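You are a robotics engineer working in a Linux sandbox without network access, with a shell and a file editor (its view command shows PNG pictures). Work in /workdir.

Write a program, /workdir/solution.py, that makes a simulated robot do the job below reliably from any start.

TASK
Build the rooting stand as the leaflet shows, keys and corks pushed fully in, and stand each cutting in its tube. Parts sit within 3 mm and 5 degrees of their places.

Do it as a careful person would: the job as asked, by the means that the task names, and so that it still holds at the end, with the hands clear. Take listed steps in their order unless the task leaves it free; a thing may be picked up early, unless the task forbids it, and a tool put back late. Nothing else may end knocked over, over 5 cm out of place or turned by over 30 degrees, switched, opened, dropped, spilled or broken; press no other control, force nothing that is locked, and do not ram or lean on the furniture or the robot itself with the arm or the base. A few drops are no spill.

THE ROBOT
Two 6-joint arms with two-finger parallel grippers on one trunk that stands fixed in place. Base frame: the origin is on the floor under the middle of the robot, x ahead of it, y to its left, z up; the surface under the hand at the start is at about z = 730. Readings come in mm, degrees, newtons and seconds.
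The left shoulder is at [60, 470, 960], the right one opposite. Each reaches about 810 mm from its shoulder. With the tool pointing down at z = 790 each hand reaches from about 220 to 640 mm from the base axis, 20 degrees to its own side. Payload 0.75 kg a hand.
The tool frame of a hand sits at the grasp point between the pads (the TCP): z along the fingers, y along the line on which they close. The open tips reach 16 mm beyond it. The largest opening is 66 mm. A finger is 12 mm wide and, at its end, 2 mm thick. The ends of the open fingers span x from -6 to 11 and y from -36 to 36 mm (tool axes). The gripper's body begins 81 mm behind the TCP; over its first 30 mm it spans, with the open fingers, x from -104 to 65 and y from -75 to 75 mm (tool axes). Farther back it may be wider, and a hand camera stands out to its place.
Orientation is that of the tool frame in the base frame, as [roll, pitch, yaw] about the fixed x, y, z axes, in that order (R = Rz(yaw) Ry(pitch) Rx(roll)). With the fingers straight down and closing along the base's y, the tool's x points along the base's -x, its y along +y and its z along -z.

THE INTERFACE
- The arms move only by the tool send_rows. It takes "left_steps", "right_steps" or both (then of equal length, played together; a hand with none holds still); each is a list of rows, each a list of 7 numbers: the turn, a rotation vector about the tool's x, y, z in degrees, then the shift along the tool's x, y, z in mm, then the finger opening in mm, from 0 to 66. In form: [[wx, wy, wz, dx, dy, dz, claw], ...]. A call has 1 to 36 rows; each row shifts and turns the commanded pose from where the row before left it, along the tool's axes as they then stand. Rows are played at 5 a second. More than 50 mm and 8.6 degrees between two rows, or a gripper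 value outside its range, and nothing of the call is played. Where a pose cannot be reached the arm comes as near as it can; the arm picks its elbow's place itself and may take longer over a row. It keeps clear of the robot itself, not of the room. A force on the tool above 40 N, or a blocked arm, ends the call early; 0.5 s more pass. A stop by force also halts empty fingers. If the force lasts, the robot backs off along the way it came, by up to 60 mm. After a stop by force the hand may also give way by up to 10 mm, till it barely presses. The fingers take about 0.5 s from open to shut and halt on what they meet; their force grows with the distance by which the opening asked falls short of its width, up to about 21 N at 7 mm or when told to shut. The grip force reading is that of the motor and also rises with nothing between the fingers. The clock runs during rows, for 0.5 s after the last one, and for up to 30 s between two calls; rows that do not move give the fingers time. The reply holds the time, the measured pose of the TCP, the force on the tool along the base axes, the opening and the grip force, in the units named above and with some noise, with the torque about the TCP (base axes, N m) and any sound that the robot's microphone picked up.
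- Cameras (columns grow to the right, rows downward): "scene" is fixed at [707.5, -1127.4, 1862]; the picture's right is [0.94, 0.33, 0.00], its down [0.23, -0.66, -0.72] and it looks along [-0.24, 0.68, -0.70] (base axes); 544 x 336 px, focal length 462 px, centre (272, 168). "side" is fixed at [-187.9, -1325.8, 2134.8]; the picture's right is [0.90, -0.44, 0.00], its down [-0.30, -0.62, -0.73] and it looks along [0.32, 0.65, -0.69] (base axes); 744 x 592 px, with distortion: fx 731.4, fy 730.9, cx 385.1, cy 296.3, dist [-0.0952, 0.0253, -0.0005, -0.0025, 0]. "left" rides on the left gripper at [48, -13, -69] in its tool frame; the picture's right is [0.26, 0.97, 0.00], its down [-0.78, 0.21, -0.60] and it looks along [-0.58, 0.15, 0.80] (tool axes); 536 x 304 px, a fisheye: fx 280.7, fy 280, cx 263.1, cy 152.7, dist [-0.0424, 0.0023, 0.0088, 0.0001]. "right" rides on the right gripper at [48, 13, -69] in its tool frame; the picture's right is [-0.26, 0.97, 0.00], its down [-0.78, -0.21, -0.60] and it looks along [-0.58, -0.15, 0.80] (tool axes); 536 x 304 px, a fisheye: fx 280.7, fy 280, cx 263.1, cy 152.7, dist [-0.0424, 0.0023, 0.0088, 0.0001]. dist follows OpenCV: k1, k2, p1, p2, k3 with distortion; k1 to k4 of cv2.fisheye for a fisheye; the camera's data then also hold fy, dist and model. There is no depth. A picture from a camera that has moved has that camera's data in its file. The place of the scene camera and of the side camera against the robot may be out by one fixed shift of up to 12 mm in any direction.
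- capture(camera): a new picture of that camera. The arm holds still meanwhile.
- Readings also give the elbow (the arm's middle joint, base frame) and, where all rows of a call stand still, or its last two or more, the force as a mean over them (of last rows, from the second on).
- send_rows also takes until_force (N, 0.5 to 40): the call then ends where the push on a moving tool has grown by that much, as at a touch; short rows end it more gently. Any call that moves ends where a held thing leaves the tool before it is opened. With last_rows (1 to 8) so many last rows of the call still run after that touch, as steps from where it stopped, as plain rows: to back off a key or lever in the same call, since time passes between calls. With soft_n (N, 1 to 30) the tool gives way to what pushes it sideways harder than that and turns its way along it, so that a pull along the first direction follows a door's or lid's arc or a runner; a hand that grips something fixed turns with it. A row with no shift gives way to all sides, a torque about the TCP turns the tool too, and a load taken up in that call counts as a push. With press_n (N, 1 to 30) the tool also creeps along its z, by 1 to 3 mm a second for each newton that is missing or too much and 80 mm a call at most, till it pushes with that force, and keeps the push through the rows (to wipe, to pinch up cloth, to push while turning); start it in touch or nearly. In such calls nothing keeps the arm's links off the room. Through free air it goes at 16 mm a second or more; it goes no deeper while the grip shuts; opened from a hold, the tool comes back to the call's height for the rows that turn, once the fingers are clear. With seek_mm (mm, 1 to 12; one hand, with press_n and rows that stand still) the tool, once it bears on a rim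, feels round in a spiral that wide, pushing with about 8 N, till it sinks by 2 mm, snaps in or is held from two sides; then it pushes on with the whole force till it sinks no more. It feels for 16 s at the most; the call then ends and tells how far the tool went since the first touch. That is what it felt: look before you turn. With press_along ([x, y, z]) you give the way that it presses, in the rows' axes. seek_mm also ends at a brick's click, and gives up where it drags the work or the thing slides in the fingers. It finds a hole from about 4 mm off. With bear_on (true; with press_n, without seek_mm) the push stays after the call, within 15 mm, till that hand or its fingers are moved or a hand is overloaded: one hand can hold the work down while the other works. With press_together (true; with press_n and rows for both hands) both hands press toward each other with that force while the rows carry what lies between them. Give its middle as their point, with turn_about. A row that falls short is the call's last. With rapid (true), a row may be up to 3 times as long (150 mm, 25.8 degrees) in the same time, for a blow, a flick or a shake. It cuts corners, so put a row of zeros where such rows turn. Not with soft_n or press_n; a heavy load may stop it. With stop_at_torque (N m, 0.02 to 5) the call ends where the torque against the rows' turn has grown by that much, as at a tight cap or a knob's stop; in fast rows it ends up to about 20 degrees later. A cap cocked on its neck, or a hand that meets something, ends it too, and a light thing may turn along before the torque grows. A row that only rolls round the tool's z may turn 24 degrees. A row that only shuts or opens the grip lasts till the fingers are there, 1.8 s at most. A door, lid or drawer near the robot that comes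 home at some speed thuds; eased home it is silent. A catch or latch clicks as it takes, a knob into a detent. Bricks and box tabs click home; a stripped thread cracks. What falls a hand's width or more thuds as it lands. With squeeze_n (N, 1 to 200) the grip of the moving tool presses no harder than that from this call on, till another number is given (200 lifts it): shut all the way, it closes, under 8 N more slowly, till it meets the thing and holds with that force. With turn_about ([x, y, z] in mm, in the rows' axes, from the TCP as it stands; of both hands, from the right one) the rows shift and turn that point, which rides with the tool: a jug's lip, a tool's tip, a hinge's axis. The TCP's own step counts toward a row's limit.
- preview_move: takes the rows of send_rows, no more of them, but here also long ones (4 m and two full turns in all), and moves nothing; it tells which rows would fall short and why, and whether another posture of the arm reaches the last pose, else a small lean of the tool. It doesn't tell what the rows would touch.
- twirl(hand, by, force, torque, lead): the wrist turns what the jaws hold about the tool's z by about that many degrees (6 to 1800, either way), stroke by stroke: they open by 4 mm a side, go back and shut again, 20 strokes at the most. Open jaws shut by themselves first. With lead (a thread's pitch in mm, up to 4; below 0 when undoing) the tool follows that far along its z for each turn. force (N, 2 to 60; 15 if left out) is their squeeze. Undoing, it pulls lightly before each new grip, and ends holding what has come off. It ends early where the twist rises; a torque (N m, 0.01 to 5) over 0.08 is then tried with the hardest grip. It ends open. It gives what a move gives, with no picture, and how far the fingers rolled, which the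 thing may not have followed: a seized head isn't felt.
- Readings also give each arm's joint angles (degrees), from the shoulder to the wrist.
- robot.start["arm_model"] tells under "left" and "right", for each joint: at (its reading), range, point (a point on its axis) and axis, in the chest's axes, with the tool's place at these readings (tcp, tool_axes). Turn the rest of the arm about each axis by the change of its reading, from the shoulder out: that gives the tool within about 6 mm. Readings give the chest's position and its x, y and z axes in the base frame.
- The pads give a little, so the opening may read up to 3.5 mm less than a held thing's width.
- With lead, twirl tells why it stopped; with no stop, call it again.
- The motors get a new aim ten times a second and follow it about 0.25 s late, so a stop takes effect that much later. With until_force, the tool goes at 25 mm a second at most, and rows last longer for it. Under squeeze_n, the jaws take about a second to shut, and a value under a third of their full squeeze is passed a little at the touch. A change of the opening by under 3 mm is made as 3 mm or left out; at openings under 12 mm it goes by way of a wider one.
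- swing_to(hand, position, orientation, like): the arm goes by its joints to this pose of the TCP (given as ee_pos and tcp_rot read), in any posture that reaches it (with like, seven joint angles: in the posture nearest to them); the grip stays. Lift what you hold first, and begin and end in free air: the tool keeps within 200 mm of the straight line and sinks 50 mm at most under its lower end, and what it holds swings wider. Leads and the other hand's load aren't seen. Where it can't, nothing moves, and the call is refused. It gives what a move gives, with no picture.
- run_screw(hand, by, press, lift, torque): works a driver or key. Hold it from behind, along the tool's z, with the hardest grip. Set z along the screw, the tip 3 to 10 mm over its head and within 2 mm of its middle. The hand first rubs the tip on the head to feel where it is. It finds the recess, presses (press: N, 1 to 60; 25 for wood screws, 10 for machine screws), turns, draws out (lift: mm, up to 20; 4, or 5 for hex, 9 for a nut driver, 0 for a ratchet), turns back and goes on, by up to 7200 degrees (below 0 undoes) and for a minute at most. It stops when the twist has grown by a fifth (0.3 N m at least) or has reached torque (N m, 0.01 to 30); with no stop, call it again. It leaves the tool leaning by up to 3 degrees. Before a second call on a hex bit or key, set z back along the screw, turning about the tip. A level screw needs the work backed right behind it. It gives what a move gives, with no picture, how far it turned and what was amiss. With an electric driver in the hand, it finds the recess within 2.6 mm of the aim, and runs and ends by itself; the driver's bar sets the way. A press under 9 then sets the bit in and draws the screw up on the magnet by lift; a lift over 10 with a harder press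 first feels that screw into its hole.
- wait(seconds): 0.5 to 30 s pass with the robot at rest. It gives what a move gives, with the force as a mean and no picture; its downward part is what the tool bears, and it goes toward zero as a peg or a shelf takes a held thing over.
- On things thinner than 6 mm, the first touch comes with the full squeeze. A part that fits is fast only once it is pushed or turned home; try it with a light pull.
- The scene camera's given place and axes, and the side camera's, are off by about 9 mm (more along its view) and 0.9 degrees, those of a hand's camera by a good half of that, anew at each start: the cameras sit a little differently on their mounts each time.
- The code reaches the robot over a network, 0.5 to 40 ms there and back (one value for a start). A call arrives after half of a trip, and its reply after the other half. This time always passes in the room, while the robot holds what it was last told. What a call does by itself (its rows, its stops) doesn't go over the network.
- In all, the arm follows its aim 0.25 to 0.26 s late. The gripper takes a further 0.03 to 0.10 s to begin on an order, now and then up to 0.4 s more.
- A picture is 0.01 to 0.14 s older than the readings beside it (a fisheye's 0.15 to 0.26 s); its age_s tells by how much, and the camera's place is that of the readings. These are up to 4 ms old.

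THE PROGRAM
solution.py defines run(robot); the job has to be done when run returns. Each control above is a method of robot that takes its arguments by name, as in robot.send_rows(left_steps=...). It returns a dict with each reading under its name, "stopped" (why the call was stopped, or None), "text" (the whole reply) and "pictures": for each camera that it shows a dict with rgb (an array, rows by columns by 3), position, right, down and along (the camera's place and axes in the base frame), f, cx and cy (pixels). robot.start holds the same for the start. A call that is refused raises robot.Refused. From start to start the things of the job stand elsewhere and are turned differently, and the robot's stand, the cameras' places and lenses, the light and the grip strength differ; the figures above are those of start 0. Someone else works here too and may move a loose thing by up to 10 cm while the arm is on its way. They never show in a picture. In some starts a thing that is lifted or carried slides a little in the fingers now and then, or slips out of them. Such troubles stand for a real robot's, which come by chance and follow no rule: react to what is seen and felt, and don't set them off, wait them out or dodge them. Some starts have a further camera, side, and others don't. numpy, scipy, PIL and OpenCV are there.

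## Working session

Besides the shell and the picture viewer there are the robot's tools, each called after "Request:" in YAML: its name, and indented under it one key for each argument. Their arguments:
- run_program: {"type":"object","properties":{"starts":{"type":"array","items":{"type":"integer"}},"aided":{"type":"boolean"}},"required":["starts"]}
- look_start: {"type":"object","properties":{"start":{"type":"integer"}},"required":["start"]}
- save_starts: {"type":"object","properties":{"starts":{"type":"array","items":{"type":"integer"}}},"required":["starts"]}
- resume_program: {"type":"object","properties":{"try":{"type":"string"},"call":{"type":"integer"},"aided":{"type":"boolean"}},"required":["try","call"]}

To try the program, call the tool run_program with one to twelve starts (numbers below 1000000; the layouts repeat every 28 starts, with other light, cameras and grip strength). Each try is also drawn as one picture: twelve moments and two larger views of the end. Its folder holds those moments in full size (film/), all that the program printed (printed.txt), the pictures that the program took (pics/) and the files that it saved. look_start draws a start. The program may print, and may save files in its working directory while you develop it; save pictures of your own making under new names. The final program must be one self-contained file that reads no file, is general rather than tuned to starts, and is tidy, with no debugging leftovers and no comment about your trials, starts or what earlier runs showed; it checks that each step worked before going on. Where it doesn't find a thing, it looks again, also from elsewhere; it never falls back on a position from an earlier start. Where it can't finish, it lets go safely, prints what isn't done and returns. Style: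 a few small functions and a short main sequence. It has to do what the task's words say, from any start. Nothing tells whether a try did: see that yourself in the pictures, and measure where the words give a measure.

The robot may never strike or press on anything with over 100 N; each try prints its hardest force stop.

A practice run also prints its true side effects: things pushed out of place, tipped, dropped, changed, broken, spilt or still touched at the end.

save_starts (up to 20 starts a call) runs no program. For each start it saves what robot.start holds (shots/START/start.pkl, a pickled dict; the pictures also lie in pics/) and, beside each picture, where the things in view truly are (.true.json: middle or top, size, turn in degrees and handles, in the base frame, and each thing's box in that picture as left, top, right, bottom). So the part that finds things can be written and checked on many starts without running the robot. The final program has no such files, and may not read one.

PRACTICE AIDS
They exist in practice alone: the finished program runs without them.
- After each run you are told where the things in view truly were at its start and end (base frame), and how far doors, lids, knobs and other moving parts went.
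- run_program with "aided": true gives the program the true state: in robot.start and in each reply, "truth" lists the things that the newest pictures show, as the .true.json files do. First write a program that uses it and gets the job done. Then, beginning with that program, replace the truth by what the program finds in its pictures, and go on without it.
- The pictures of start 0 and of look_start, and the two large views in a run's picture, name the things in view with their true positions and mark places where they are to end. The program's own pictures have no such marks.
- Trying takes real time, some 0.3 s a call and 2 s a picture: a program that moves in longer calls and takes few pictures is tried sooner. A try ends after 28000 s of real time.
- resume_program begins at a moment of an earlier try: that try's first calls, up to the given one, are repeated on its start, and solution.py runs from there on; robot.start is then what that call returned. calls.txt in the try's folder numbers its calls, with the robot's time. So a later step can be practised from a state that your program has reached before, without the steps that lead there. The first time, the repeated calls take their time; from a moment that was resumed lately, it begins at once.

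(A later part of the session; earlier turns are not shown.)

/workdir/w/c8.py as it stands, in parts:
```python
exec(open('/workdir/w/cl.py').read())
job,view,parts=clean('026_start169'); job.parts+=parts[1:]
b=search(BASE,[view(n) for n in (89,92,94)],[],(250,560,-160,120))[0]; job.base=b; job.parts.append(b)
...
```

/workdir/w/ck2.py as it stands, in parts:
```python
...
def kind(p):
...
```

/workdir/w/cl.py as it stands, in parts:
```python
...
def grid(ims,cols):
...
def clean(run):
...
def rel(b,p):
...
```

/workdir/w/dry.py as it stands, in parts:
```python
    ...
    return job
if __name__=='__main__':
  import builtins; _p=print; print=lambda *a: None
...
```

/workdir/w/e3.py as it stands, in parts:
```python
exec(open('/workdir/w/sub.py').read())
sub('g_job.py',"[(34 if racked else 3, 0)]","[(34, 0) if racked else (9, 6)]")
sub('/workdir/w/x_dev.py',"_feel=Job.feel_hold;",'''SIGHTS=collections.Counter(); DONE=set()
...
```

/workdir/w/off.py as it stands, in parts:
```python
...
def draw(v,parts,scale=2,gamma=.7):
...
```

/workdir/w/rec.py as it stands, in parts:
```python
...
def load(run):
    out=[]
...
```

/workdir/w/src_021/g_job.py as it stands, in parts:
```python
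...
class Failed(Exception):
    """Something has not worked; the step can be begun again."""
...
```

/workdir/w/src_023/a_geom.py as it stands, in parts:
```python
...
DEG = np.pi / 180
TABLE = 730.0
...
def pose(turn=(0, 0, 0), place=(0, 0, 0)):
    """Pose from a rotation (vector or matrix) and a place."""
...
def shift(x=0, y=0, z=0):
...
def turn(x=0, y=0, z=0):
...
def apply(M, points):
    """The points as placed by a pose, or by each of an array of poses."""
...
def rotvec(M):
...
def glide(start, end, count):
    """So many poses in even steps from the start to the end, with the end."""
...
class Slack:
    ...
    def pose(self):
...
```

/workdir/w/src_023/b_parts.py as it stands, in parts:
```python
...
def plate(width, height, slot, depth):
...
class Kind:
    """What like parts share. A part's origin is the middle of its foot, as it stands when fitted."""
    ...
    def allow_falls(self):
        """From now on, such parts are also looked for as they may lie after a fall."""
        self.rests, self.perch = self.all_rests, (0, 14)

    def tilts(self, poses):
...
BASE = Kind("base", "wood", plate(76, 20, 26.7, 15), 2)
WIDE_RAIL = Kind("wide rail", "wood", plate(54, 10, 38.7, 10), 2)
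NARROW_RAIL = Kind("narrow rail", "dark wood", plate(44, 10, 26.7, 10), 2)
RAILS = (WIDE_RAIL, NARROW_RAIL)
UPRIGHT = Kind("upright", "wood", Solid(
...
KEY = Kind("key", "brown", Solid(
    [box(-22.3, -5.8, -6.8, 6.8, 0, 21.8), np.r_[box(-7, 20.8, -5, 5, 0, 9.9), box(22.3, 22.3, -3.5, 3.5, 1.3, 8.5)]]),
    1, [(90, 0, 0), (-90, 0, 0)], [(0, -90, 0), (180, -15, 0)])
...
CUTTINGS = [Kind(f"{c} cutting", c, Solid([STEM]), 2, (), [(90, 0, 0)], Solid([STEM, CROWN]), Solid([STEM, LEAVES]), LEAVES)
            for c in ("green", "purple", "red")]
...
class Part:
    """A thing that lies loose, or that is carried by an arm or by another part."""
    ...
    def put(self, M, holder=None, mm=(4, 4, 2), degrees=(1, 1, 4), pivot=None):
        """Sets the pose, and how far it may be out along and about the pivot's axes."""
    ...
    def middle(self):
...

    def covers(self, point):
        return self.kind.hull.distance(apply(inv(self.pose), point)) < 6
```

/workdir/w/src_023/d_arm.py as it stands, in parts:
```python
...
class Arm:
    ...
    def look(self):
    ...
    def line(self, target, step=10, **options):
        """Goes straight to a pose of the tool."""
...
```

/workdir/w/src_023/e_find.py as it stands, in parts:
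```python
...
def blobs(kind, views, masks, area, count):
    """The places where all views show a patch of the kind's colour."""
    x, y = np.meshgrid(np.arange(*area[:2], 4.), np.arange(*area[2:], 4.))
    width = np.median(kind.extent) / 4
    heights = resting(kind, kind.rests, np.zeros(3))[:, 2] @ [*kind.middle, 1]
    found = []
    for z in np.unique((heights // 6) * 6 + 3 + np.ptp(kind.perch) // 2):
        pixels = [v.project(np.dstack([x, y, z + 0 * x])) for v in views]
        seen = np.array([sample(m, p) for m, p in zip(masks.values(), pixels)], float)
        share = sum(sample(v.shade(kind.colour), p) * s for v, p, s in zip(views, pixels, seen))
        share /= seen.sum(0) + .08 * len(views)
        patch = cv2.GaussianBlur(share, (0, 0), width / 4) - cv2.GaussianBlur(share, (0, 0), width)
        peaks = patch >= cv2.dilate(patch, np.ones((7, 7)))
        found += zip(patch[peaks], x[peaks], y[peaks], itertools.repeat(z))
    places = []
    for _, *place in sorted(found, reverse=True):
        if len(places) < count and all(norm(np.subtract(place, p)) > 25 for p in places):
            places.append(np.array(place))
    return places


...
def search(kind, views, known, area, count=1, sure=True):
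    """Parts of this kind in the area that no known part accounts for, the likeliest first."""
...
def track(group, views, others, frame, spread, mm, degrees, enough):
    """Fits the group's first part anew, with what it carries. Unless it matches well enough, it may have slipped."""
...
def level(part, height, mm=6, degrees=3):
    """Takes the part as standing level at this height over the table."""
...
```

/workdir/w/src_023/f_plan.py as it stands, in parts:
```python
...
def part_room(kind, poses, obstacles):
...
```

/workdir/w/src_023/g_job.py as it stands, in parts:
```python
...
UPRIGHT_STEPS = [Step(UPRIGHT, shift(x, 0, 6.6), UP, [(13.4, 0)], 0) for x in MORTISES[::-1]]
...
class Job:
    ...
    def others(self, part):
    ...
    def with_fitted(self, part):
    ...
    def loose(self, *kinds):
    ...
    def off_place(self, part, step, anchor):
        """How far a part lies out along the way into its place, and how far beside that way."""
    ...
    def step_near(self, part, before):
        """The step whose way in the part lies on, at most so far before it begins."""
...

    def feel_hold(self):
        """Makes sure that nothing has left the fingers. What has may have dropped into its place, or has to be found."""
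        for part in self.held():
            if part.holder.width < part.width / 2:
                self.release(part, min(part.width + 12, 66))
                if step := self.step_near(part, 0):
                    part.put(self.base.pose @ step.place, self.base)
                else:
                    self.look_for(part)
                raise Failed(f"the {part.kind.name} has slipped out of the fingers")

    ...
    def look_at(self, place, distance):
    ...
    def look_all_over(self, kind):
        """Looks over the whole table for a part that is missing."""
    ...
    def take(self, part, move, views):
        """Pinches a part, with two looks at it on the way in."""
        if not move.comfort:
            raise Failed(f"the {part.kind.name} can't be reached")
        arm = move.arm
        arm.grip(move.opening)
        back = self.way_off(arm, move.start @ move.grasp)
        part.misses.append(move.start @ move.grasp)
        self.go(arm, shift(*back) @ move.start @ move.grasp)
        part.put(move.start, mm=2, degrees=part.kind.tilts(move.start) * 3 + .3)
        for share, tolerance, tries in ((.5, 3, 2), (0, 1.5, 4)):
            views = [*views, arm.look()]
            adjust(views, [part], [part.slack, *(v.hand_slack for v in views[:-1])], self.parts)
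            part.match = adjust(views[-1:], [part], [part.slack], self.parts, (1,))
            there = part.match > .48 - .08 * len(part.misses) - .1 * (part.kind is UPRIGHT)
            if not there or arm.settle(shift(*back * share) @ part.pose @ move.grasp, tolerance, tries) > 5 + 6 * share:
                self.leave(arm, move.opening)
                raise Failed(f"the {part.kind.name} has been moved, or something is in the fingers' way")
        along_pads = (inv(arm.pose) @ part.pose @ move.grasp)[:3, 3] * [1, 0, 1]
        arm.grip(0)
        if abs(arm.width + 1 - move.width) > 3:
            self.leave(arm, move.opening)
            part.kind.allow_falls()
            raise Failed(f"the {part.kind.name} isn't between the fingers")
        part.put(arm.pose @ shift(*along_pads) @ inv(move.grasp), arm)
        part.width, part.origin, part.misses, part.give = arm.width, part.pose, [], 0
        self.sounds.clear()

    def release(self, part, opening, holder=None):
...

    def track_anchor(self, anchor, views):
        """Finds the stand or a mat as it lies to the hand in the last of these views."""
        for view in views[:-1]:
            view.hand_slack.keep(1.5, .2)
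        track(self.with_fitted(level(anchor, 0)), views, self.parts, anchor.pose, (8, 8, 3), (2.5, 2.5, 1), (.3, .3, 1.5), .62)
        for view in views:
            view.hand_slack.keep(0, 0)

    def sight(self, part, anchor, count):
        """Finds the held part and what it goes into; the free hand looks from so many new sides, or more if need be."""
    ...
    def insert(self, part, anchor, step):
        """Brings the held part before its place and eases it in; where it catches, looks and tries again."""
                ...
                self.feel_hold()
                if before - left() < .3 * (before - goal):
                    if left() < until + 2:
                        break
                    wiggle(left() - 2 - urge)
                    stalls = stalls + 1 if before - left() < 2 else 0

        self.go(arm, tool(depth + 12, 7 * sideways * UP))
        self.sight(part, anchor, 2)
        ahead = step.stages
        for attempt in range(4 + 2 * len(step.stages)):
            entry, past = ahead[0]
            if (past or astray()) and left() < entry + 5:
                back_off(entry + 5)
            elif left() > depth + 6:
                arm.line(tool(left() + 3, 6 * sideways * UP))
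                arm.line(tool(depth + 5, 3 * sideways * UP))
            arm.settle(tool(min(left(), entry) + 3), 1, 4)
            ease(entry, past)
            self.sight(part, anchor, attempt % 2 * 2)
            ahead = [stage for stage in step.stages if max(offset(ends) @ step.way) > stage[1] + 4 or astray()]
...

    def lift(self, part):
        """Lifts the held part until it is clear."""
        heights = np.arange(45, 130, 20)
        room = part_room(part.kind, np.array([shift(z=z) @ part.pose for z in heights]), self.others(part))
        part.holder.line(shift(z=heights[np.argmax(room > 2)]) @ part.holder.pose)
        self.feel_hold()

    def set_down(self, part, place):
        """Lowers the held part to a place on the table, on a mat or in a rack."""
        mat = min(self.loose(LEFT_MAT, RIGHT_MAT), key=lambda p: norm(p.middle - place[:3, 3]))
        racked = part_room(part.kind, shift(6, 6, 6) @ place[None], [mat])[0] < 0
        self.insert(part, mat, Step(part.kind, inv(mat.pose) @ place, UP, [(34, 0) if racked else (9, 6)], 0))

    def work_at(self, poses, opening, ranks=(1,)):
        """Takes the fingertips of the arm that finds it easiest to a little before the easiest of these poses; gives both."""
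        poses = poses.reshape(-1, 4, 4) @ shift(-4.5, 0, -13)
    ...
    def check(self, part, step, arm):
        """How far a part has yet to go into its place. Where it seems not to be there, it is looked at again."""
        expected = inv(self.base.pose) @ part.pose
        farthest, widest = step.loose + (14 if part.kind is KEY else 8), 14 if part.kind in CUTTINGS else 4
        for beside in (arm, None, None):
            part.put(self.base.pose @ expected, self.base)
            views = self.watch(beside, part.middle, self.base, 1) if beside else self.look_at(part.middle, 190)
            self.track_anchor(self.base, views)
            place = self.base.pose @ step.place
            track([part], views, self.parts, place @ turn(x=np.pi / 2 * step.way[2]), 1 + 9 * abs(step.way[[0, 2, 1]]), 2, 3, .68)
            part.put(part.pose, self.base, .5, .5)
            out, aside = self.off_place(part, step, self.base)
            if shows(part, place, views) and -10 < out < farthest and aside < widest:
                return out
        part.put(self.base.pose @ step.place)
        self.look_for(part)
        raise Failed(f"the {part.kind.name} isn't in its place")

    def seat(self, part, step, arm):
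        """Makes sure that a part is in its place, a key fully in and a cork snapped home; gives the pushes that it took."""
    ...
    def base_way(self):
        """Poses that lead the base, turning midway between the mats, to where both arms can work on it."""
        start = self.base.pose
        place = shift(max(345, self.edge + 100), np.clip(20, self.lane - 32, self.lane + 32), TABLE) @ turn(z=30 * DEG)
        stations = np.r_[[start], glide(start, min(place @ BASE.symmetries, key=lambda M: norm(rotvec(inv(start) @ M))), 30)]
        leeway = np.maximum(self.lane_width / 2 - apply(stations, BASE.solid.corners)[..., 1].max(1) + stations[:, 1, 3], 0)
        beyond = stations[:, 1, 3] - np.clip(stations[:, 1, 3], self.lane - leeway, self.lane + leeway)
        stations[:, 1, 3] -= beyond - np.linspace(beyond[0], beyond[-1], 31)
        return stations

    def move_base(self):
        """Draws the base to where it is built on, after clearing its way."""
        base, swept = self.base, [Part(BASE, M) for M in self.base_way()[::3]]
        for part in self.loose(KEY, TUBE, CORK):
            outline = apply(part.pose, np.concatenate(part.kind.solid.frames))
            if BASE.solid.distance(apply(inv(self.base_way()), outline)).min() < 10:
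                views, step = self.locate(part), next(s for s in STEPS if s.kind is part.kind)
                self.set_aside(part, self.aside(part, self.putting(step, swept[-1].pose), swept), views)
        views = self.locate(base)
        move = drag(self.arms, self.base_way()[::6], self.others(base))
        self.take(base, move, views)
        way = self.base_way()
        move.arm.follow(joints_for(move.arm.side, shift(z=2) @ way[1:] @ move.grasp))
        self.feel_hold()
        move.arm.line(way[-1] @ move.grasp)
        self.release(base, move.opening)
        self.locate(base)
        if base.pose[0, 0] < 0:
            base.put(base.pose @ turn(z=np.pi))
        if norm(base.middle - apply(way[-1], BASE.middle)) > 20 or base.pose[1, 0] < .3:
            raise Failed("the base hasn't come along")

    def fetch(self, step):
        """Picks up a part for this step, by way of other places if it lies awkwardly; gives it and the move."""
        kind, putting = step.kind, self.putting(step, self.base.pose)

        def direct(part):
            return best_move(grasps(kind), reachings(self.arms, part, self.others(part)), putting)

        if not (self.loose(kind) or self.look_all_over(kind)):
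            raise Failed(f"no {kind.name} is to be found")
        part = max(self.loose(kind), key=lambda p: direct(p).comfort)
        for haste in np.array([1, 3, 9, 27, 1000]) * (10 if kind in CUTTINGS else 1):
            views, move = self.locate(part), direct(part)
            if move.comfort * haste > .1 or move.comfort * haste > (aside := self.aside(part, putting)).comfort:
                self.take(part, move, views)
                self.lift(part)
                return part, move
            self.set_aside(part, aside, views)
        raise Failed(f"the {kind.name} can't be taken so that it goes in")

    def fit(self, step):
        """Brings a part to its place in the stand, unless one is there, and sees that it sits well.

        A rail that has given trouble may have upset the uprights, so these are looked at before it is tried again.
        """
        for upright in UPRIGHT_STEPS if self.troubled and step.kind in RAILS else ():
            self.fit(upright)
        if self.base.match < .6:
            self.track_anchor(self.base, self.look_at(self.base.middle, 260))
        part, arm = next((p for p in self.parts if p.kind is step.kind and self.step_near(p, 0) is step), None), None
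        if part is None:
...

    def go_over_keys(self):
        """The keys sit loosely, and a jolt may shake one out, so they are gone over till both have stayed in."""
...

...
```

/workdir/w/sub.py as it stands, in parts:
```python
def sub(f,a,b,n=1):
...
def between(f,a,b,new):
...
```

```bash
cd /workdir; python3 - <<'E'
import sys; sys.path.insert(0,'w'); import rec,glob
import numpy as np
# all jumps of the base in aided runs
for d in sorted(glob.glob('runs/0[12]*_start*')):
    try: L=rec.load(d.split('/')[1])
    except Exception as e: continue
    last=None; out=[]
    for i,(name,kw,r) in enumerate(L):
        for t in (r.get('truth') or []) if isinstance(r,dict) else []:
            if t['name']=='stand base':
                c=np.array(t['centre'][:2]+[t['yaw']])
                if last is not None and np.hypot(*(c-last)[:2])>6: out.append((i,last.tolist(),c.tolist()))
                last=c
    if len(out)>1: print(d,out[-3:])
E
```

```text
runs/011_start1 [(67, [454.0, -24.0, 180.0], [349.0, 23.0, -150.0]), (419, [342.0, 18.0, -149.0], [330.0, 9.0, -149.0]), (431, [324.0, 7.0, -149.0], [318.0, 3.0, -149.0])]
runs/011_start21 [(66, [492.0, 43.0, 15.0], [345.0, 22.0, 30.0]), (285, [346.0, 21.0, 30.0], [354.0, 24.0, 30.0])]
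runs/011_start26 [(67, [476.0, 76.0, -5.0], [349.0, 21.0, 30.0]), (335, [349.0, 20.0, 31.0], [357.0, 24.0, 31.0])]
runs/013_start26 [(66, [475.0, 77.0, -6.0], [344.0, 20.0, 30.0]), (483, [347.0, 16.0, 31.0], [334.0, 0.0, 31.0]), (493, [328.0, -11.0, 31.0], [304.0, -37.0, 31.0])]
runs/014_start26 [(59, [475.0, 77.0, -6.0], [394.0, 48.0, -6.0]), (78, [394.0, 49.0, -6.0], [347.0, 20.0, 29.0])]
runs/014_start5 [(59, [498.0, -8.0, 13.0], [430.0, -22.0, 14.0]), (75, [430.0, -24.0, 15.0], [390.0, 12.0, 29.0]), (76, [390.0, 12.0, 29.0], [385.0, 16.0, 30.0])]
runs/017_start30 [(67, [540.0, 48.0, 167.0], [337.0, 55.0, -150.0]), (998, [340.0, 51.0, -149.0], [293.0, 17.0, -152.0]), (999, [293.0, 17.0, -152.0], [298.0, 3.0, -160.0])]
runs/017_start32 [(155, [485.0, 80.0, -169.0], [385.0, 55.0, -150.0]), (1103, [384.0, 52.0, -150.0], [378.0, 39.0, -151.0])]
runs/017_start36 [(105, [506.0, 21.0, 170.0], [383.0, 18.0, -151.0]), (860, [388.0, 18.0, -150.0], [396.0, 15.0, -148.0])]
runs/017_start40 [(64, [441.0, -26.0, 170.0], [384.0, 14.0, -149.0]), (880, [386.0, 13.0, -150.0], [381.0, 2.0, -153.0]), (882, [376.0, -1.0, -153.0], [363.0, -8.0, -153.0])]
runs/017_start41 [(360, [331.0, 96.0, -151.0], [325.0, 93.0, -151.0]), (878, [320.0, 88.0, -151.0], [315.0, 78.0, -150.0]), (884, [314.0, 77.0, -149.0], [305.0, 70.0, -149.0])]
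runs/017_start51 [(160, [426.0, 61.0, 31.0], [349.0, 22.0, 30.0]), (940, [350.0, 22.0, 30.0], [346.0, 15.0, 28.0]), (942, [346.0, 15.0, 28.0], [336.0, 8.0, 28.0])]
runs/019_start21 [(107, [492.0, 43.0, 15.0], [349.0, 21.0, 30.0]), (108, [349.0, 21.0, 30.0], [343.0, 18.0, 30.0])]
runs/020_start65 [(365, [322.0, 10.0, 31.0], [316.0, 6.0, 31.0]), (378, [315.0, 6.0, 31.0], [305.0, 1.0, 32.0]), (390, [296.0, -4.0, 32.0], [289.0, -7.0, 32.0])]
runs/020_start70 [(102, [539.0, -12.0, 39.0], [444.0, 14.0, 31.0]), (103, [444.0, 14.0, 31.0], [437.0, 19.0, 31.0]), (761, [438.0, 14.0, 30.0], [480.0, -59.0, 15.0])]
runs/020_start73 [(94, [545.0, -15.0, 32.0], [611.0, 14.0, 32.0]), (115, [609.0, 15.0, 32.0], [386.0, 14.0, 30.0])]
runs/021_start90 [(126, [526.0, 135.0, -96.0], [587.0, 125.0, -91.0]), (143, [587.0, 125.0, -91.0], [349.0, 107.0, -150.0])]
runs/025_start151 [(66, [493.0, 26.0, -1.0], [389.0, 16.0, 29.0]), (67, [389.0, 16.0, 29.0], [383.0, 13.0, 29.0])]
```

```bash
cd /workdir; grep -n "^\[7[4-6][0-9]\]" runs/020_start70/log.txt | cut -c1-220 | head -40; python3 - <<'E'
import sys; sys.path.insert(0,'w'); import rec
L=rec.load('020_start70')
for i in range(735,765):
    name,kw,r=L[i]; print(i,name,[(t['centre'],t['yaw']) for t in r.get('truth') or [] if t['name']=='stand base'],r.get('heard'))
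E
```

```text
684:[741]   line [ 3.2 -0.9  3.8  0.1 -0.3  0.1] F [-8.7 -8.9 20.5]  
685:[742]   grip 66 66.0 
686:[744] sight [  0.8  -2.6 120. ] z[ 5.3 -0.5] h-0.3 m0.66 hand [3.4 1.5 2. ] base (436,18,0)t0h31 0.68 TRUE llar[  6.  -2. 131.]t5 
687:[745]   line [ 3.5 -2.2  8.2  0.3 -0.1 -0.3] F [ 3.5  7.1 16. ]  
688:[746]   line [ 5.6 -0.7  9.3  0.8 -1.1  0.1] F [ -8.7 -10.3  26.6]  
689:[747]   line [ 5.7 -0.2  9.3  0.7 -1.  -0.1] F [-10.1 -11.5  23.6]  
690:[748]   line [ 5.4 -0.3  3.9  0.5 -0.9  0.4] F [-5.9 -5.5 21.8]  
691:[750]   line [ 0.9 -4.  -8.8 -0.7  0.4 -0.4] F [ 3.5  6.3 10.9]  
692:[751]   line [ 4.  -2.3  3.6  0.1 -0.3 -0.4] F [-4.7 -5.4 24. ]  
693:[752]   grip 66 66.0 
694:[753]   go left [ -32.   16.  121. -110.   33. -107.] err [ 1.1  0.5 -1.2] 
695:[755]   go left [ -21.   49.   60.  -61.   82. -132.] err [1.1 0.9 1.3] 
696:[757]   weak anchor 0.64 (436,18,-1)t0h30
697:[757] sight [  1.9  -2.8 106.7] z[ 8.5 -0.1] h0.2 m0.65 hand [4.9 1.6 1.8] base (436,18,-1)t0h30 0.64 TRUE llar[  7.  -3. 118.]t7 
698:[758]   line [ -1.5  -3.5 -10.6  -0.8   1.   -0.4] F [0.4 2.9 1.6]  
699:[758] FAIL the cork won't go in
700:[759]   line [ -3.8  -6.8 -29.3  -2.5   2.   -0.4] F [-2.   1.3 -6.6]  
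701:[760]   go left [ 20. -15. 100.  -0.  85.  -0.] err [-2.4 -0.3  0.9] 
702:[761]   heard (513,-247,45)t146h-89 [-14.4  -9.9  32.1] heard: thud
703:[762] NOWAY right [ 38.  59.  60. -30.  83. -44.] err [10.2 -0.4 22.2] 
704:[762] FAIL the arm has no clear way
705:[763]   grip 39.9 39.3 
706:[764]   line [ -1.6 -10.9  -7.7  -1.5   1.   -1.1] F [ 2.1  2.6 -4.7]  
707:[765]   grip 66 66.0 
708:[766]   go right [ 41.  43.  69. -29.  80.  -3.] err [ 0.1 -8.4 -5.4] 
709:[768]   go right [ 26.  54.  43.   1.  98. 123.] err [ 0.1 -5.1 -3.4] 
735 capture [([437.0, 17.0, 740.0], 30.0)] None
736 send_rows [([437.0, 17.0, 740.0], 30.0)] None
737 send_rows [([437.0, 17.0, 740.0], 30.0)] None
738 send_rows [([437.0, 17.0, 740.0], 30.0)] None
739 send_rows [([437.0, 17.0, 740.0], 30.0)] None
740 send_rows [([437.0, 17.0, 740.0], 30.0)] None
741 send_rows [([437.0, 17.0, 740.0], 30.0)] None
742 send_rows [([438.0, 16.0, 740.0], 30.0)] None
743 capture [([438.0, 16.0, 740.0], 30.0)] None
744 capture [([438.0, 16.0, 740.0], 30.0)] None
745 send_rows [([438.0, 16.0, 740.0], 30.0)] None
746 send_rows [([438.0, 16.0, 740.0], 30.0)] None
747 send_rows [([438.0, 17.0, 740.0], 30.0)] None
748 send_rows [([438.0, 17.0, 740.0], 30.0)] None
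749 send_rows [([438.0, 17.0, 740.0], 30.0)] None
750 send_rows [([438.0, 17.0, 740.0], 30.0)] None
751 send_rows [([438.0, 17.0, 740.0], 30.0)] None
752 send_rows [([438.0, 17.0, 740.0], 30.0)] None
753 send_rows [([438.0, 17.0, 740.0], 30.0)] None
754 capture [([438.0, 17.0, 740.0], 30.0)] None
755 send_rows [([438.0, 17.0, 740.0], 30.0)] None
756 capture [([438.0, 17.0, 740.0], 30.0)] None
757 capture [([438.0, 17.0, 740.0], 30.0)] None
758 send_rows [([438.0, 17.0, 740.0], 30.0)] None
759 send_rows [([438.0, 14.0, 740.0], 30.0)] None
760 send_rows [([438.0, 14.0, 740.0], 30.0)] None
761 send_rows [([480.0, -59.0, 768.0], 15.0)] thud
762 send_rows [([480.0, -59.0, 768.0], 15.0)] None
763 send_rows [([480.0, -59.0, 768.0], 15.0)] None
764 send_rows [([480.0, -59.0, 768.0], 15.0)] None
```

```bash
cd /workdir; cat > w/c9.py <<'E'
exec(open('/workdir/w/cl.py').read())
job,view,parts=clean('026_start169'); job.parts+=parts[1:]
b=search(BASE,[view(n) for n in (89,92,94)],[],(250,560,-160,120))[0]; job.base=b; job.parts.append(b); M0=b.pose
for ns in((117,119),(123,125),(128,131),(145,147),(150,153),(162,165,168),(117,125,131)):
  for sp in ((45,45,8),):
    b.put(M0); views=[view(n) for n in ns]
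    t=time.process_time(); track(job.with_fitted(level(b,0)),views,job.parts,b.pose,sp,(2.5,2.5,1),(.3,.3,1.5),.62); print(ns,b.middle.round(1),round(np.arctan2(b.pose[1,0],b.pose[0,0])/DEG,1),round(b.match,2),time.process_time()-t)
E
python3 w/c9.py
cat > w/c10.py <<'E'
exec(open('/workdir/w/cl.py').read())
ims=[]
for run,bn,sets in(('026_start168',(230,233,235,241),((265,267,269),(272,274,276),(278,280,282),(313,315,317))),('026_start170',(206,),((233,235,237),(239,241,243),(246,248,250),(316,318,320)))):
    job,view,parts=clean(run); job.parts+=parts[2:]
    b=job.base=Part(BASE,shift(*{'026_start168':(344,20),'026_start170':(337,54)}[run],TABLE)@turn(z=30*DEG)); job.parts+=[b]+[Part(s.kind,b.pose@s.place,b) for s in UPRIGHT_STEPS]
    job.track_anchor(b,[view(n) for n in bn]); print(run,b.middle,b.match)
    K=WIDE_RAIL; K.rests=np.array([turn(y=8*DEG)]); K.perch=(0,110)
    for ns in sets:
        views=[view(n) for n in ns]; job.track_anchor(b,views); x,y,_=b.middle
        for rep in range(2):
            t=time.process_time(); f=search(K,views,job.parts,(x-35,x+35,y-35,y+35),sure=False)
            for p in f: print(ns,f'base{b.match:.2f}',rel(b,p),f'score{p.score:.2f} m{p.match:.2f} l{p.likeness:.2f} t{time.process_time()-t:.1f}')
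        ims+=[draw(v,job.parts[-3:]+f,1) for v in views]
grid(ims,3)
E
python3 w/c10.py
```

```text
(117, 119) [381.8 -48.4 738.9] 36.6 0.67 0.5414480520000002
(123, 125) [382.6 -48.5 739.7] 37.2 0.7 0.49772650200000035
(128, 131) [381.1 -49.1 739.4] 37.1 0.7 0.5238034039999997
(145, 147) [381.7 -48.5 738.6] 37.2 0.74 0.5068902500000005
(150, 153) [381.9 -48.9 739.5] 37.0 0.73 0.53052045
(162, 165, 168) [381.6 -47.7 739.1] 36.8 0.74 0.8020761720000005
(117, 125, 131) [382.3 -48.3 738.7] 37.1 0.73 0.7969313739999997
026_start168 [345.82  18.35 740.06] 0.7202428271582904
(265, 267, 269) base0.54 [18.2 -8.3 90.6] z[ -3.8 -24.3] h-4.5 score0.84 m0.38 l0.65 t0.6
(265, 267, 269) base0.54 [11.3 27.7 55.5] z[ 1.  -0.8] h178.8 score0.54 m0.27 l0.51 t0.5
(272, 274, 276) base0.60 [-7.6 17.2 59.1] z[0.3 0.2] h0.6 score0.77 m0.41 l0.49 t0.7
(272, 274, 276) base0.60 [-27.2  -3.   85.3] z[-3.7 -8.9] h-4.8 score0.79 m0.35 l0.64 t0.6
(278, 280, 282) base0.54 [31.3 -9.8 82.9] z[-5.3 -6.2] h176.1 score0.68 m0.34 l0.61 t0.6
(278, 280, 282) base0.54 [-13.5  -7.   77.4] z[-2.3 -0.6] h175.0 score0.70 m0.38 l0.59 t0.6
(313, 315, 317) base0.66 [-0.6 -6.3 93.2] z[ -4.4 -32.3] h175.4 score1.26 m0.76 l0.42 t0.7
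(313, 315, 317) base0.66 [16.4 -2.2 90.7] z[-16.2 -31.1] h165.5 score0.82 m0.48 l0.39 t0.6
026_start170 [349.08  48.58 739.29] 0.7034517279129344
(233, 235, 237) base0.58 [-3.9 -1.9 66. ] z[0.4 8.7] h-179.2 score0.78 m0.41 l0.53 t0.6
(233, 235, 237) base0.58 [-0.3  0.5 68.3] z[ 0.7 23.1] h0.6 score1.19 m0.60 l0.55 t0.6
(239, 241, 243) base0.64 [-0.4  0.4 67.6] z[ 0.6 20.9] h-0.4 score1.19 m0.64 l0.52 t0.6
(239, 241, 243) base0.64 [18.8 -5.2 65.9] z[3.4 1.3] h2.5 score0.61 m0.45 l0.48 t0.6
(246, 248, 250) base0.60 [-0.2  0.7 66.3] z[ 1.1 20.5] h179.8 score1.20 m0.58 l0.62 t0.5
(246, 248, 250) base0.60 [-0.1  0.3 63. ] z[-0.4 11.5] h179.4 score1.02 m0.50 l0.57 t0.5
(316, 318, 320) base0.67 [-9.7 -0.1 69.3] z[ 1.  22.7] h-174.5 score1.03 m0.49 l0.68 t0.6
(316, 318, 320) base0.67 [24.2 19.3 57.5] z[ 2.2 23.1] h15.5 score0.99 m0.46 l0.68 t0.5
```

```bash
cd /workdir; cat > w/c11.py <<'E'
exec(open('/workdir/w/cl.py').read())
CASES=[]
for run,bn,sets in(('026_start168',(230,233,235,241),((265,267,269),(272,274,276),(278,280,282),(313,315,317),(320,322,324),(326,328,330))),('026_start170',(206,),((233,235,237),(239,241,243),(246,248,250),(316,318,320),(322,324,326)))):
    job,view,parts=clean(run); job.parts+=parts[2:]
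    b=job.base=Part(BASE,shift(*{'026_start168':(344,20),'026_start170':(337,54)}[run],TABLE)@turn(z=30*DEG)); job.parts+=[b]+[Part(s.kind,b.pose@s.place,b) for s in UPRIGHT_STEPS]
    job.track_anchor(b,[view(n) for n in sets[3]]); 
    for ns in sets: CASES.append((run[-3:],ns,job,[view(n) for n in ns],b.pose))
def trial(find,reps=2,show=False):
    ok=n=0; ims=[]
    for run,ns,job,views,M in CASES:
        b=job.base; b.put(M); job.track_anchor(b,views); out=[]
        for rep in range(reps):
            t=time.process_time(); p=find(job,views); t=time.process_time()-t
            T=np.array({'168':(-.6,-6.3,93.2),'170':(-.3,.5,67.5)}[run]); R=inv(b.pose)@p.pose
            good=norm(R[:3,3]-T)<5 and abs(R[1,2]-{'168':-.564,'170':.37}[run])<.12; ok+=good; n+=1
            out.append(f"{'OK ' if good else 'BAD'} {p.score:.2f}/{p.match:.2f}"+('' if good else f' {R[:3,3].round()} r{R[1,2]/DEG:.0f}'))
        print(run,ns,*out,f'{t:.1f}s'); ims+=[draw(v,job.parts[-3:]+[p],1) for v in views]
    print(ok,'of',n); grid(ims[:18],3)
if __name__=='__main__' and len(sys.argv)==1:
    K=WIDE_RAIL; K.rests=np.array([turn(*np.radians(r)) for r in((0,0,0),(0,8,0),(20,0,0),(30,5,0),(30,-5,0))]); K.perch=(0,110)
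    def f(job,views):
        x,y,_=job.base.middle; return max((p for _ in range(3) for p in search(K,views,job.parts,(x-35,x+35,y-35,y+35))),key=lambda p:p.score,default=Part(K,np.eye(4)))
    trial(f)
E
python3 w/c11.py
```

```text
168 (265, 267, 269) OK  1.40/0.75 OK  1.40/0.75 9.3s
168 (272, 274, 276) OK  1.36/0.73 OK  1.37/0.74 8.6s
168 (278, 280, 282) OK  1.35/0.68 OK  1.36/0.68 8.7s
168 (313, 315, 317) OK  1.26/0.76 OK  1.26/0.76 7.6s
168 (320, 322, 324) BAD 1.17/0.75 [ 3.  1. 84.] r-30 BAD 1.15/0.73 [ 7.  7. 76.] r-30 7.2s
168 (326, 328, 330) OK  1.22/0.67 OK  1.22/0.66 8.5s
170 (233, 235, 237) OK  1.25/0.68 OK  1.26/0.68 9.1s
170 (239, 241, 243) OK  1.23/0.70 OK  1.23/0.71 9.5s
170 (246, 248, 250) OK  1.28/0.66 OK  1.28/0.66 9.3s
170 (316, 318, 320) OK  1.38/0.73 OK  1.39/0.73 7.4s
170 (322, 324, 326) OK  1.00/0.57 OK  1.14/0.70 4.9s
20 of 22
```

```bash
cd /workdir; cat w/sub.py; cat > w/e1.py <<'E'
exec(open('/workdir/w/sub.py').read())
sub('src/e_find.py','''    for z in np.unique((heights // 6) * 6 + 3 + np.ptp(kind.perch) // 2):''','''    for z in np.unique((heights[:, None] // 6) * 6 + 3 + np.arange(min(np.ptp(kind.perch) // 2, 7), np.ptp(kind.perch) + 1, 24)):''')
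sub('src/b_parts.py','''        self.rests, self.perch = self.all_rests, (0, 14)
''','''        self.rests, self.perch = self.all_rests, (0, 110 if self in RAILS else 14)
''')
sub('src/b_parts.py','''WIDE_RAIL = Kind("wide rail", "wood", plate(54, 10, 38.7, 10), 2)
NARROW_RAIL = Kind("narrow rail", "dark wood", plate(44, 10, 26.7, 10), 2)
''','''ASKEW = [(0, 8, 0), (20, 0, 0), (30, 5, 0), (30, -5, 0)]
WIDE_RAIL = Kind("wide rail", "wood", plate(54, 10, 38.7, 10), 2, falls=ASKEW)
NARROW_RAIL = Kind("narrow rail", "dark wood", plate(44, 10, 26.7, 10), 2, falls=ASKEW)
''')
E
python3 w/e1.py; cat > w/c12.py <<'E'
exec(open('/workdir/w/c11.py').read())
K=WIDE_RAIL; K.allow_falls()
def f(job,views):
    x,y,_=job.base.middle; return max(search(K,views,job.parts,(x-35,x+35,y-35,y+35)),key=lambda p:p.score,default=Part(K,np.eye(4)))
trial(f,3)
job,view,parts=clean('026_start168'); job.parts+=parts[2:]
for ns in((202,204,207),(223,225,227),(245,247,249)):
  for reach in(35,35,140):
    x,y=470,354; t=time.process_time()
    for p in search(K,[view(n) for n in ns],job.parts,(x-reach,x+reach,y-reach,y+reach)): print(ns,p.middle,p.pose[:2,2]/DEG,f'{p.score:.2f} {time.process_time()-t:.1f}')
E
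python3 w/c12.py x
```

```text
def sub(f,a,b,n=1):
    p=f if '/' in f else f'/workdir/src/{f}'; s=open(p).read(); assert s.count(a)>=1,(f,a); open(p,'w').write(s.replace(a,b) if n==0 else s.replace(a,b,n))
def between(f,a,b,new):
    p=f if '/' in f else f'/workdir/src/{f}'; s=open(p).read(); i=s.index(a); j=s.index(b,i) if b else len(s); open(p,'w').write(s[:i]+new+s[j:])
168 (265, 267, 269) OK  1.40/0.75 BAD 1.02/0.54 [12. -8. 94.] r-30 BAD 0.90/0.41 [ 13. -10.  98.] r-39 3.3s
168 (272, 274, 276) OK  1.37/0.74 OK  1.38/0.74 OK  1.37/0.73 2.7s
168 (278, 280, 282) OK  1.35/0.68 OK  1.35/0.68 BAD 1.04/0.46 [-0. -9. 97.] r-40 3.0s
168 (313, 315, 317) OK  1.26/0.76 OK  1.26/0.76 OK  1.26/0.76 2.7s
168 (320, 322, 324) BAD 0.90/0.57 [ 81.  -6. 108.] r39 BAD 0.85/0.54 [49. -7. 89.] r-20 BAD 1.18/0.77 [ 1. -4. 89.] r-31 2.0s
168 (326, 328, 330) OK  1.18/0.60 OK  1.22/0.67 BAD 1.12/0.55 [ 3. -6. 91.] r-25 2.3s
170 (233, 235, 237) OK  1.26/0.68 OK  1.25/0.68 OK  1.25/0.68 3.0s
170 (239, 241, 243) OK  1.19/0.64 OK  1.23/0.71 OK  1.23/0.71 2.4s
170 (246, 248, 250) OK  1.28/0.66 OK  1.28/0.66 OK  1.28/0.66 2.0s
170 (316, 318, 320) OK  1.39/0.72 BAD 1.14/0.56 [-1. 10. 63.] r22 OK  1.38/0.73 3.3s
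170 (322, 324, 326) BAD 0.77/0.46 [-5. 20. 47.] r39 BAD 0.87/0.52 [-1.  2. 60.] r11 OK  1.10/0.60 3.1s
23 of 33
(202, 204, 207) [472.71 353.13 744.84] [-0.1  -0.11] 1.45 3.8
(202, 204, 207) [472.7  353.13 744.81] [-0.07  0.02] 1.45 3.8
(202, 204, 207) [472.71 353.12 744.79] [-0.01  0.  ] 1.45 2.9
(223, 225, 227) [472.97 353.34 744.29] [0.02 0.  ] 1.49 3.3
(223, 225, 227) [473.01 353.32 744.31] [0.14 0.27] 1.49 3.8
(223, 225, 227) [473.   353.31 744.32] [0.13 0.23] 1.49 3.9
(245, 247, 249) [472.78 353.63 743.61] [0.05 0.15] 1.49 3.8
(245, 247, 249) [472.77 353.63 743.59] [0.05 0.17] 1.49 3.6
(245, 247, 249) [472.77 353.63 743.6 ] [0.05 0.16] 1.49 3.5
```

```bash
cd /workdir; python3 - <<'E'
exec(open('/workdir/w/sub.py').read())
sub('src/b_parts.py','ASKEW = [(0, 8, 0), (20, 0, 0), (30, 5, 0), (30, -5, 0)]','ASKEW = [(roll, pitch, 0) for roll in (3, 14, 24, 32) for pitch in (-7, 0, 7)]')
E
python3 w/c12.py x
```

```text
168 (265, 267, 269) OK  1.40/0.75 OK  1.40/0.75 OK  1.40/0.75 7.3s
168 (272, 274, 276) OK  1.37/0.73 OK  1.37/0.74 OK  1.38/0.74 4.7s
168 (278, 280, 282) OK  1.35/0.68 OK  1.35/0.68 OK  1.35/0.68 5.4s
168 (313, 315, 317) OK  1.26/0.76 OK  1.25/0.76 OK  1.25/0.76 7.2s
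168 (320, 322, 324) BAD 0.88/0.56 [ 19. -21. 110.] r-31 OK  1.19/0.78 BAD 0.87/0.56 [ 90.   0. 102.] r40 4.7s
168 (326, 328, 330) OK  1.22/0.67 OK  1.22/0.67 OK  1.22/0.67 4.8s
170 (233, 235, 237) OK  1.25/0.69 OK  1.25/0.68 OK  1.25/0.68 6.2s
170 (239, 241, 243) OK  1.23/0.71 OK  1.23/0.71 OK  1.23/0.71 6.2s
170 (246, 248, 250) OK  1.28/0.66 OK  1.28/0.66 OK  1.28/0.66 7.4s
170 (316, 318, 320) OK  1.38/0.72 OK  1.38/0.72 BAD 1.17/0.59 [30.  1. 69.] r23 7.6s
170 (322, 324, 326) BAD 0.91/0.47 [-2.  4. 64.] r26 OK  1.14/0.70 OK  1.01/0.56 4.3s
29 of 33
(202, 204, 207) [472.73 353.13 744.81] [-0.09  0.01] 1.45 6.2
(202, 204, 207) [472.76 353.14 744.83] [-0.14 -0.06] 1.45 7.8
(202, 204, 207) [472.77 353.13 744.83] [-0.11 -0.05] 1.45 7.4
(223, 225, 227) [472.97 353.34 744.29] [0.01 0.  ] 1.49 7.3
(223, 225, 227) [472.98 353.34 744.29] [0.02 0.  ] 1.49 5.8
(223, 225, 227) [472.98 353.34 744.3 ] [0.02 0.  ] 1.49 6.8
(245, 247, 249) [472.78 353.64 743.58] [0. 0.] 1.49 7.8
(245, 247, 249) [472.77 353.63 743.6 ] [0.05 0.17] 1.49 7.4
(245, 247, 249) [472.76 353.64 743.59] [0.01 0.  ] 1.49 7.6
```

```bash
cd /workdir; python3 - <<'E'
import glob,re,collections,numpy as np
D=collections.defaultdict(list)
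for f in glob.glob('runs/02[015]*/log.txt'):
    st=None
    for l in open(f):
        m=re.search(r'==== stage (\d+)',l)
        if m: st=int(m[1])
        m=re.search(r'checked (\S+) \[(.*?)\] z\[(.*?)\].* m(\S+) base',l)
        if m and st<6: D[st].append((float(m[1]),np.hypot(*map(float,m[3].split())),float(m[4])))
for st,v in sorted(D.items()): v=np.array(v); print(st,len(v),v.min(0),v.max(0),np.percentile(v,90,0))
E
cat w/cfg.json
```

```text
2 36 [-0.2         0.14142136  0.67      ] [0.9        0.53851648 0.76      ] [0.5  0.5  0.74]
3 36 [-0.3   0.1   0.66] [1.2        0.94339811 0.74      ] [0.7        0.58309519 0.73      ]
4 39 [-0.3   0.    0.65] [1.1        1.30384048 0.81      ] [0.8        0.52957681 0.792     ]
5 37 [-0.2   0.1   0.68] [0.8        1.00498756 0.79      ] [0.7        0.70710678 0.78      ]
{"dump":1,"cap":1700,
"skew":{"145":[[4,1,0,5,3],[5,1,0,2,-1.3]],"151":[[4,1,0,5,-3],[5,1,3,0,0]],"160":[[4,2,0,2,1.3],[5,1,0,2,1.3],[5,2,0,-2,1.3]],"164":[[4,1,2.5,0,0],[4,3,0,-2,1.3]],"142":[[4,1,0,-5,3],[4,2,0,-5,3]]},
"hook":{"166":[6,7],"144":[7],"146":[6]},"refuse":{"153":[5],"163":[4]}}
```

```bash
cd /workdir; cat > w/e2.py <<'E'
exec(open('/workdir/w/sub.py').read())
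sub('b_parts.py','''    def covers(self, point):''','''    def nearest(self, M):
        """Of the poses that look like this one, the one that the part has to turn least for."""
        return min(M @ self.kind.symmetries, key=lambda like: norm(rotvec(inv(self.pose) @ like)))

    def covers(self, point):''')
sub('b_parts.py','''        """From now on, such parts are also looked for as they may lie after a fall."""''','''        """From now on, such parts are also looked for as they may lie after a fall; a rail may hang high on the uprights."""''')
sub('g_job.py','''    def feel_hold(self):''','''    def hangs(self, part):
        """Whether the part is a rail that is on the uprights, but short of its place."""
        step = part.kind in RAILS and self.step_near(part, 15)
        return step and self.off_place(part, step, self.base)[0] > 4

    def feel_hold(self):''')
sub('g_job.py','''        part.width, part.origin, part.misses, part.give = arm.width, part.pose, [], 0
''','''        part.width, part.misses, part.give = arm.width, [], 0
        if part.origin is None or not self.hangs(part):
            part.origin = part.pose
''')
sub('g_job.py','''    def track_anchor(self, anchor, views):
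        """Finds the stand or a mat as it lies to the hand in the last of these views."""''','''    def track_anchor(self, anchor, views, spread=(8, 8, 3)):
        """Finds the stand or a mat as it lies to the hand in the last of these views."""''')
sub('g_job.py','anchor.pose, (8, 8, 3), (2.5','anchor.pose, spread, (2.5')
sub('g_job.py','''        self.sight(part, anchor, 2)
        ahead = step.stages
''','''        self.sight(part, anchor, 2)
        if anchor is self.base and anchor.match < .45:
            raise Failed("the base has been moved")
        ahead = step.stages
''')
between('g_job.py','    def lift(self, part):','    def set_down','''    def lift(self, part):
        """Lifts the held part until it is clear. A rail on the uprights is levelled first, so that it doesn't bind."""
        arm, heights = part.holder, np.arange(45, 130, 20)
        if self.hangs(part):
            self.sight(part, self.base, 2)
            top = apply(part.pose, part.kind.solid.corners)[:, 2].max() - TABLE
            for z in (top - 8, max(top, 120)):
                arm.line(part.nearest(self.base.pose @ shift(z=z)) @ inv(part.pose) @ arm.pose, 4, touching=True)
                self.feel_hold()
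        else:
            room = part_room(part.kind, np.array([shift(z=z) @ part.pose for z in heights]), self.others(part))
            arm.line(shift(z=heights[np.argmax(room > 2)]) @ arm.pose)
            self.feel_hold()

''')
sub('g_job.py','''        farthest, widest = step.loose + (14 if part.kind is KEY else 8), 14 if part.kind in CUTTINGS else 4
''','''        farthest = step.loose + (14 if part.kind is KEY else 4 if part.kind in RAILS else 8)
        widest = 14 if part.kind in CUTTINGS else 4
''')
sub('g_job.py','''        stations = np.r_[[start], glide(start, min(place @ BASE.symmetries, key=lambda M: norm(rotvec(inv(start) @ M))), 30)]''','''        stations = np.r_[[start], glide(start, self.base.nearest(place), 30)]''')
sub('g_job.py','''    def move_base(self):''','''    def base_is_placed(self):
        return norm(self.base.pose[:2, 3] - self.base_way()[-1, :2, 3]) < 20 and self.base.pose[1, 0] > .3

    def move_base(self):''')
sub('g_job.py','''        if norm(base.middle - apply(way[-1], BASE.middle)) > 20 or base.pose[1, 0] < .3:
            raise Failed("the base hasn't come along")
''','''        if not self.base_is_placed():
            raise Failed("the base hasn't come along")

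    def find_base(self):
        """Finds the stand again if the last look didn't show it well. A bare base that has been moved is drawn back."""
        if self.base.match < .6:
            self.track_anchor(self.base, self.look_at(self.base.middle, 300), (45, 45, 8))
        if self.with_fitted(self.base) == [self.base] and not self.base_is_placed():
            self.move_base()
''')
sub('g_job.py','''        if not (self.loose(kind) or self.look_all_over(kind)):
            raise Failed(f"no {kind.name} is to be found")
''','')
between('g_job.py','    def fit(self, step):','    def go_over_keys','''    def part_at(self, step):
        """The part that is in a step's place, if any. Where no such part lies anywhere else, that is the place to look."""
        for part in self.parts:
            if part.kind is step.kind and self.step_near(part, 0) is step and not self.hangs(part):
                return part
        if not (self.loose(step.kind) or self.look_all_over(step.kind)):
            self.parts.append(Part(step.kind, self.base.pose @ step.place, self.base))
            return self.parts[-1]

    def fit(self, step):
        """Brings a part to its place in the stand, unless one is there, and sees that it sits well.

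        A rail that has given trouble may have upset the uprights, so these are looked at before it is tried again.
        """
        self.find_base()
        if self.troubled and step.kind in RAILS and not any(map(self.hangs, self.parts)):
            for upright in UPRIGHT_STEPS:
                self.fit(upright)
        part, arm = self.part_at(step), None
        if part is None:
            part, move = self.fetch(step)
            arm, place = move.arm, shift(*-step.way * step.loose) @ inv(self.base.pose) @ move.end
            self.insert(part, self.base, step._replace(place=place))
            self.release(part, move.opening, self.base)
            if step.kind is not KEY:
                part.put(self.base.pose @ place, self.base)
        return self.seat(part, step, arm)

''')
E
python3 w/e2.py; grep -n "def fetch" -A 22 src/g_job.py
```

```text
504:    def fetch(self, step):
505-        """Picks up a part for this step, by way of other places if it lies awkwardly; gives it and the move."""
506-        kind, putting = step.kind, self.putting(step, self.base.pose)
507-
508-        def direct(part):
509-            return best_move(grasps(kind), reachings(self.arms, part, self.others(part)), putting)
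510-
511-        part = max(self.loose(kind), key=lambda p: direct(p).comfort)
512-        for haste in np.array([1, 3, 9, 27, 1000]) * (10 if kind in CUTTINGS else 1):
513-            views, move = self.locate(part), direct(part)
514-            if move.comfort * haste > .1 or move.comfort * haste > (aside := self.aside(part, putting)).comfort:
515-                self.take(part, move, views)
516-                self.lift(part)
517-                return part, move
518-            self.set_aside(part, aside, views)
519-        raise Failed(f"the {kind.name} can't be taken so that it goes in")
520-
521-    def part_at(self, step):
522-        """The part that is in a step's place, if any. Where no such part lies anywhere else, that is the place to look."""
523-        for part in self.parts:
524-            if part.kind is step.kind and self.step_near(part, 0) is step and not self.hangs(part):
525-                return part
526-        if not (self.loose(step.kind) or self.look_all_over(step.kind)):
```

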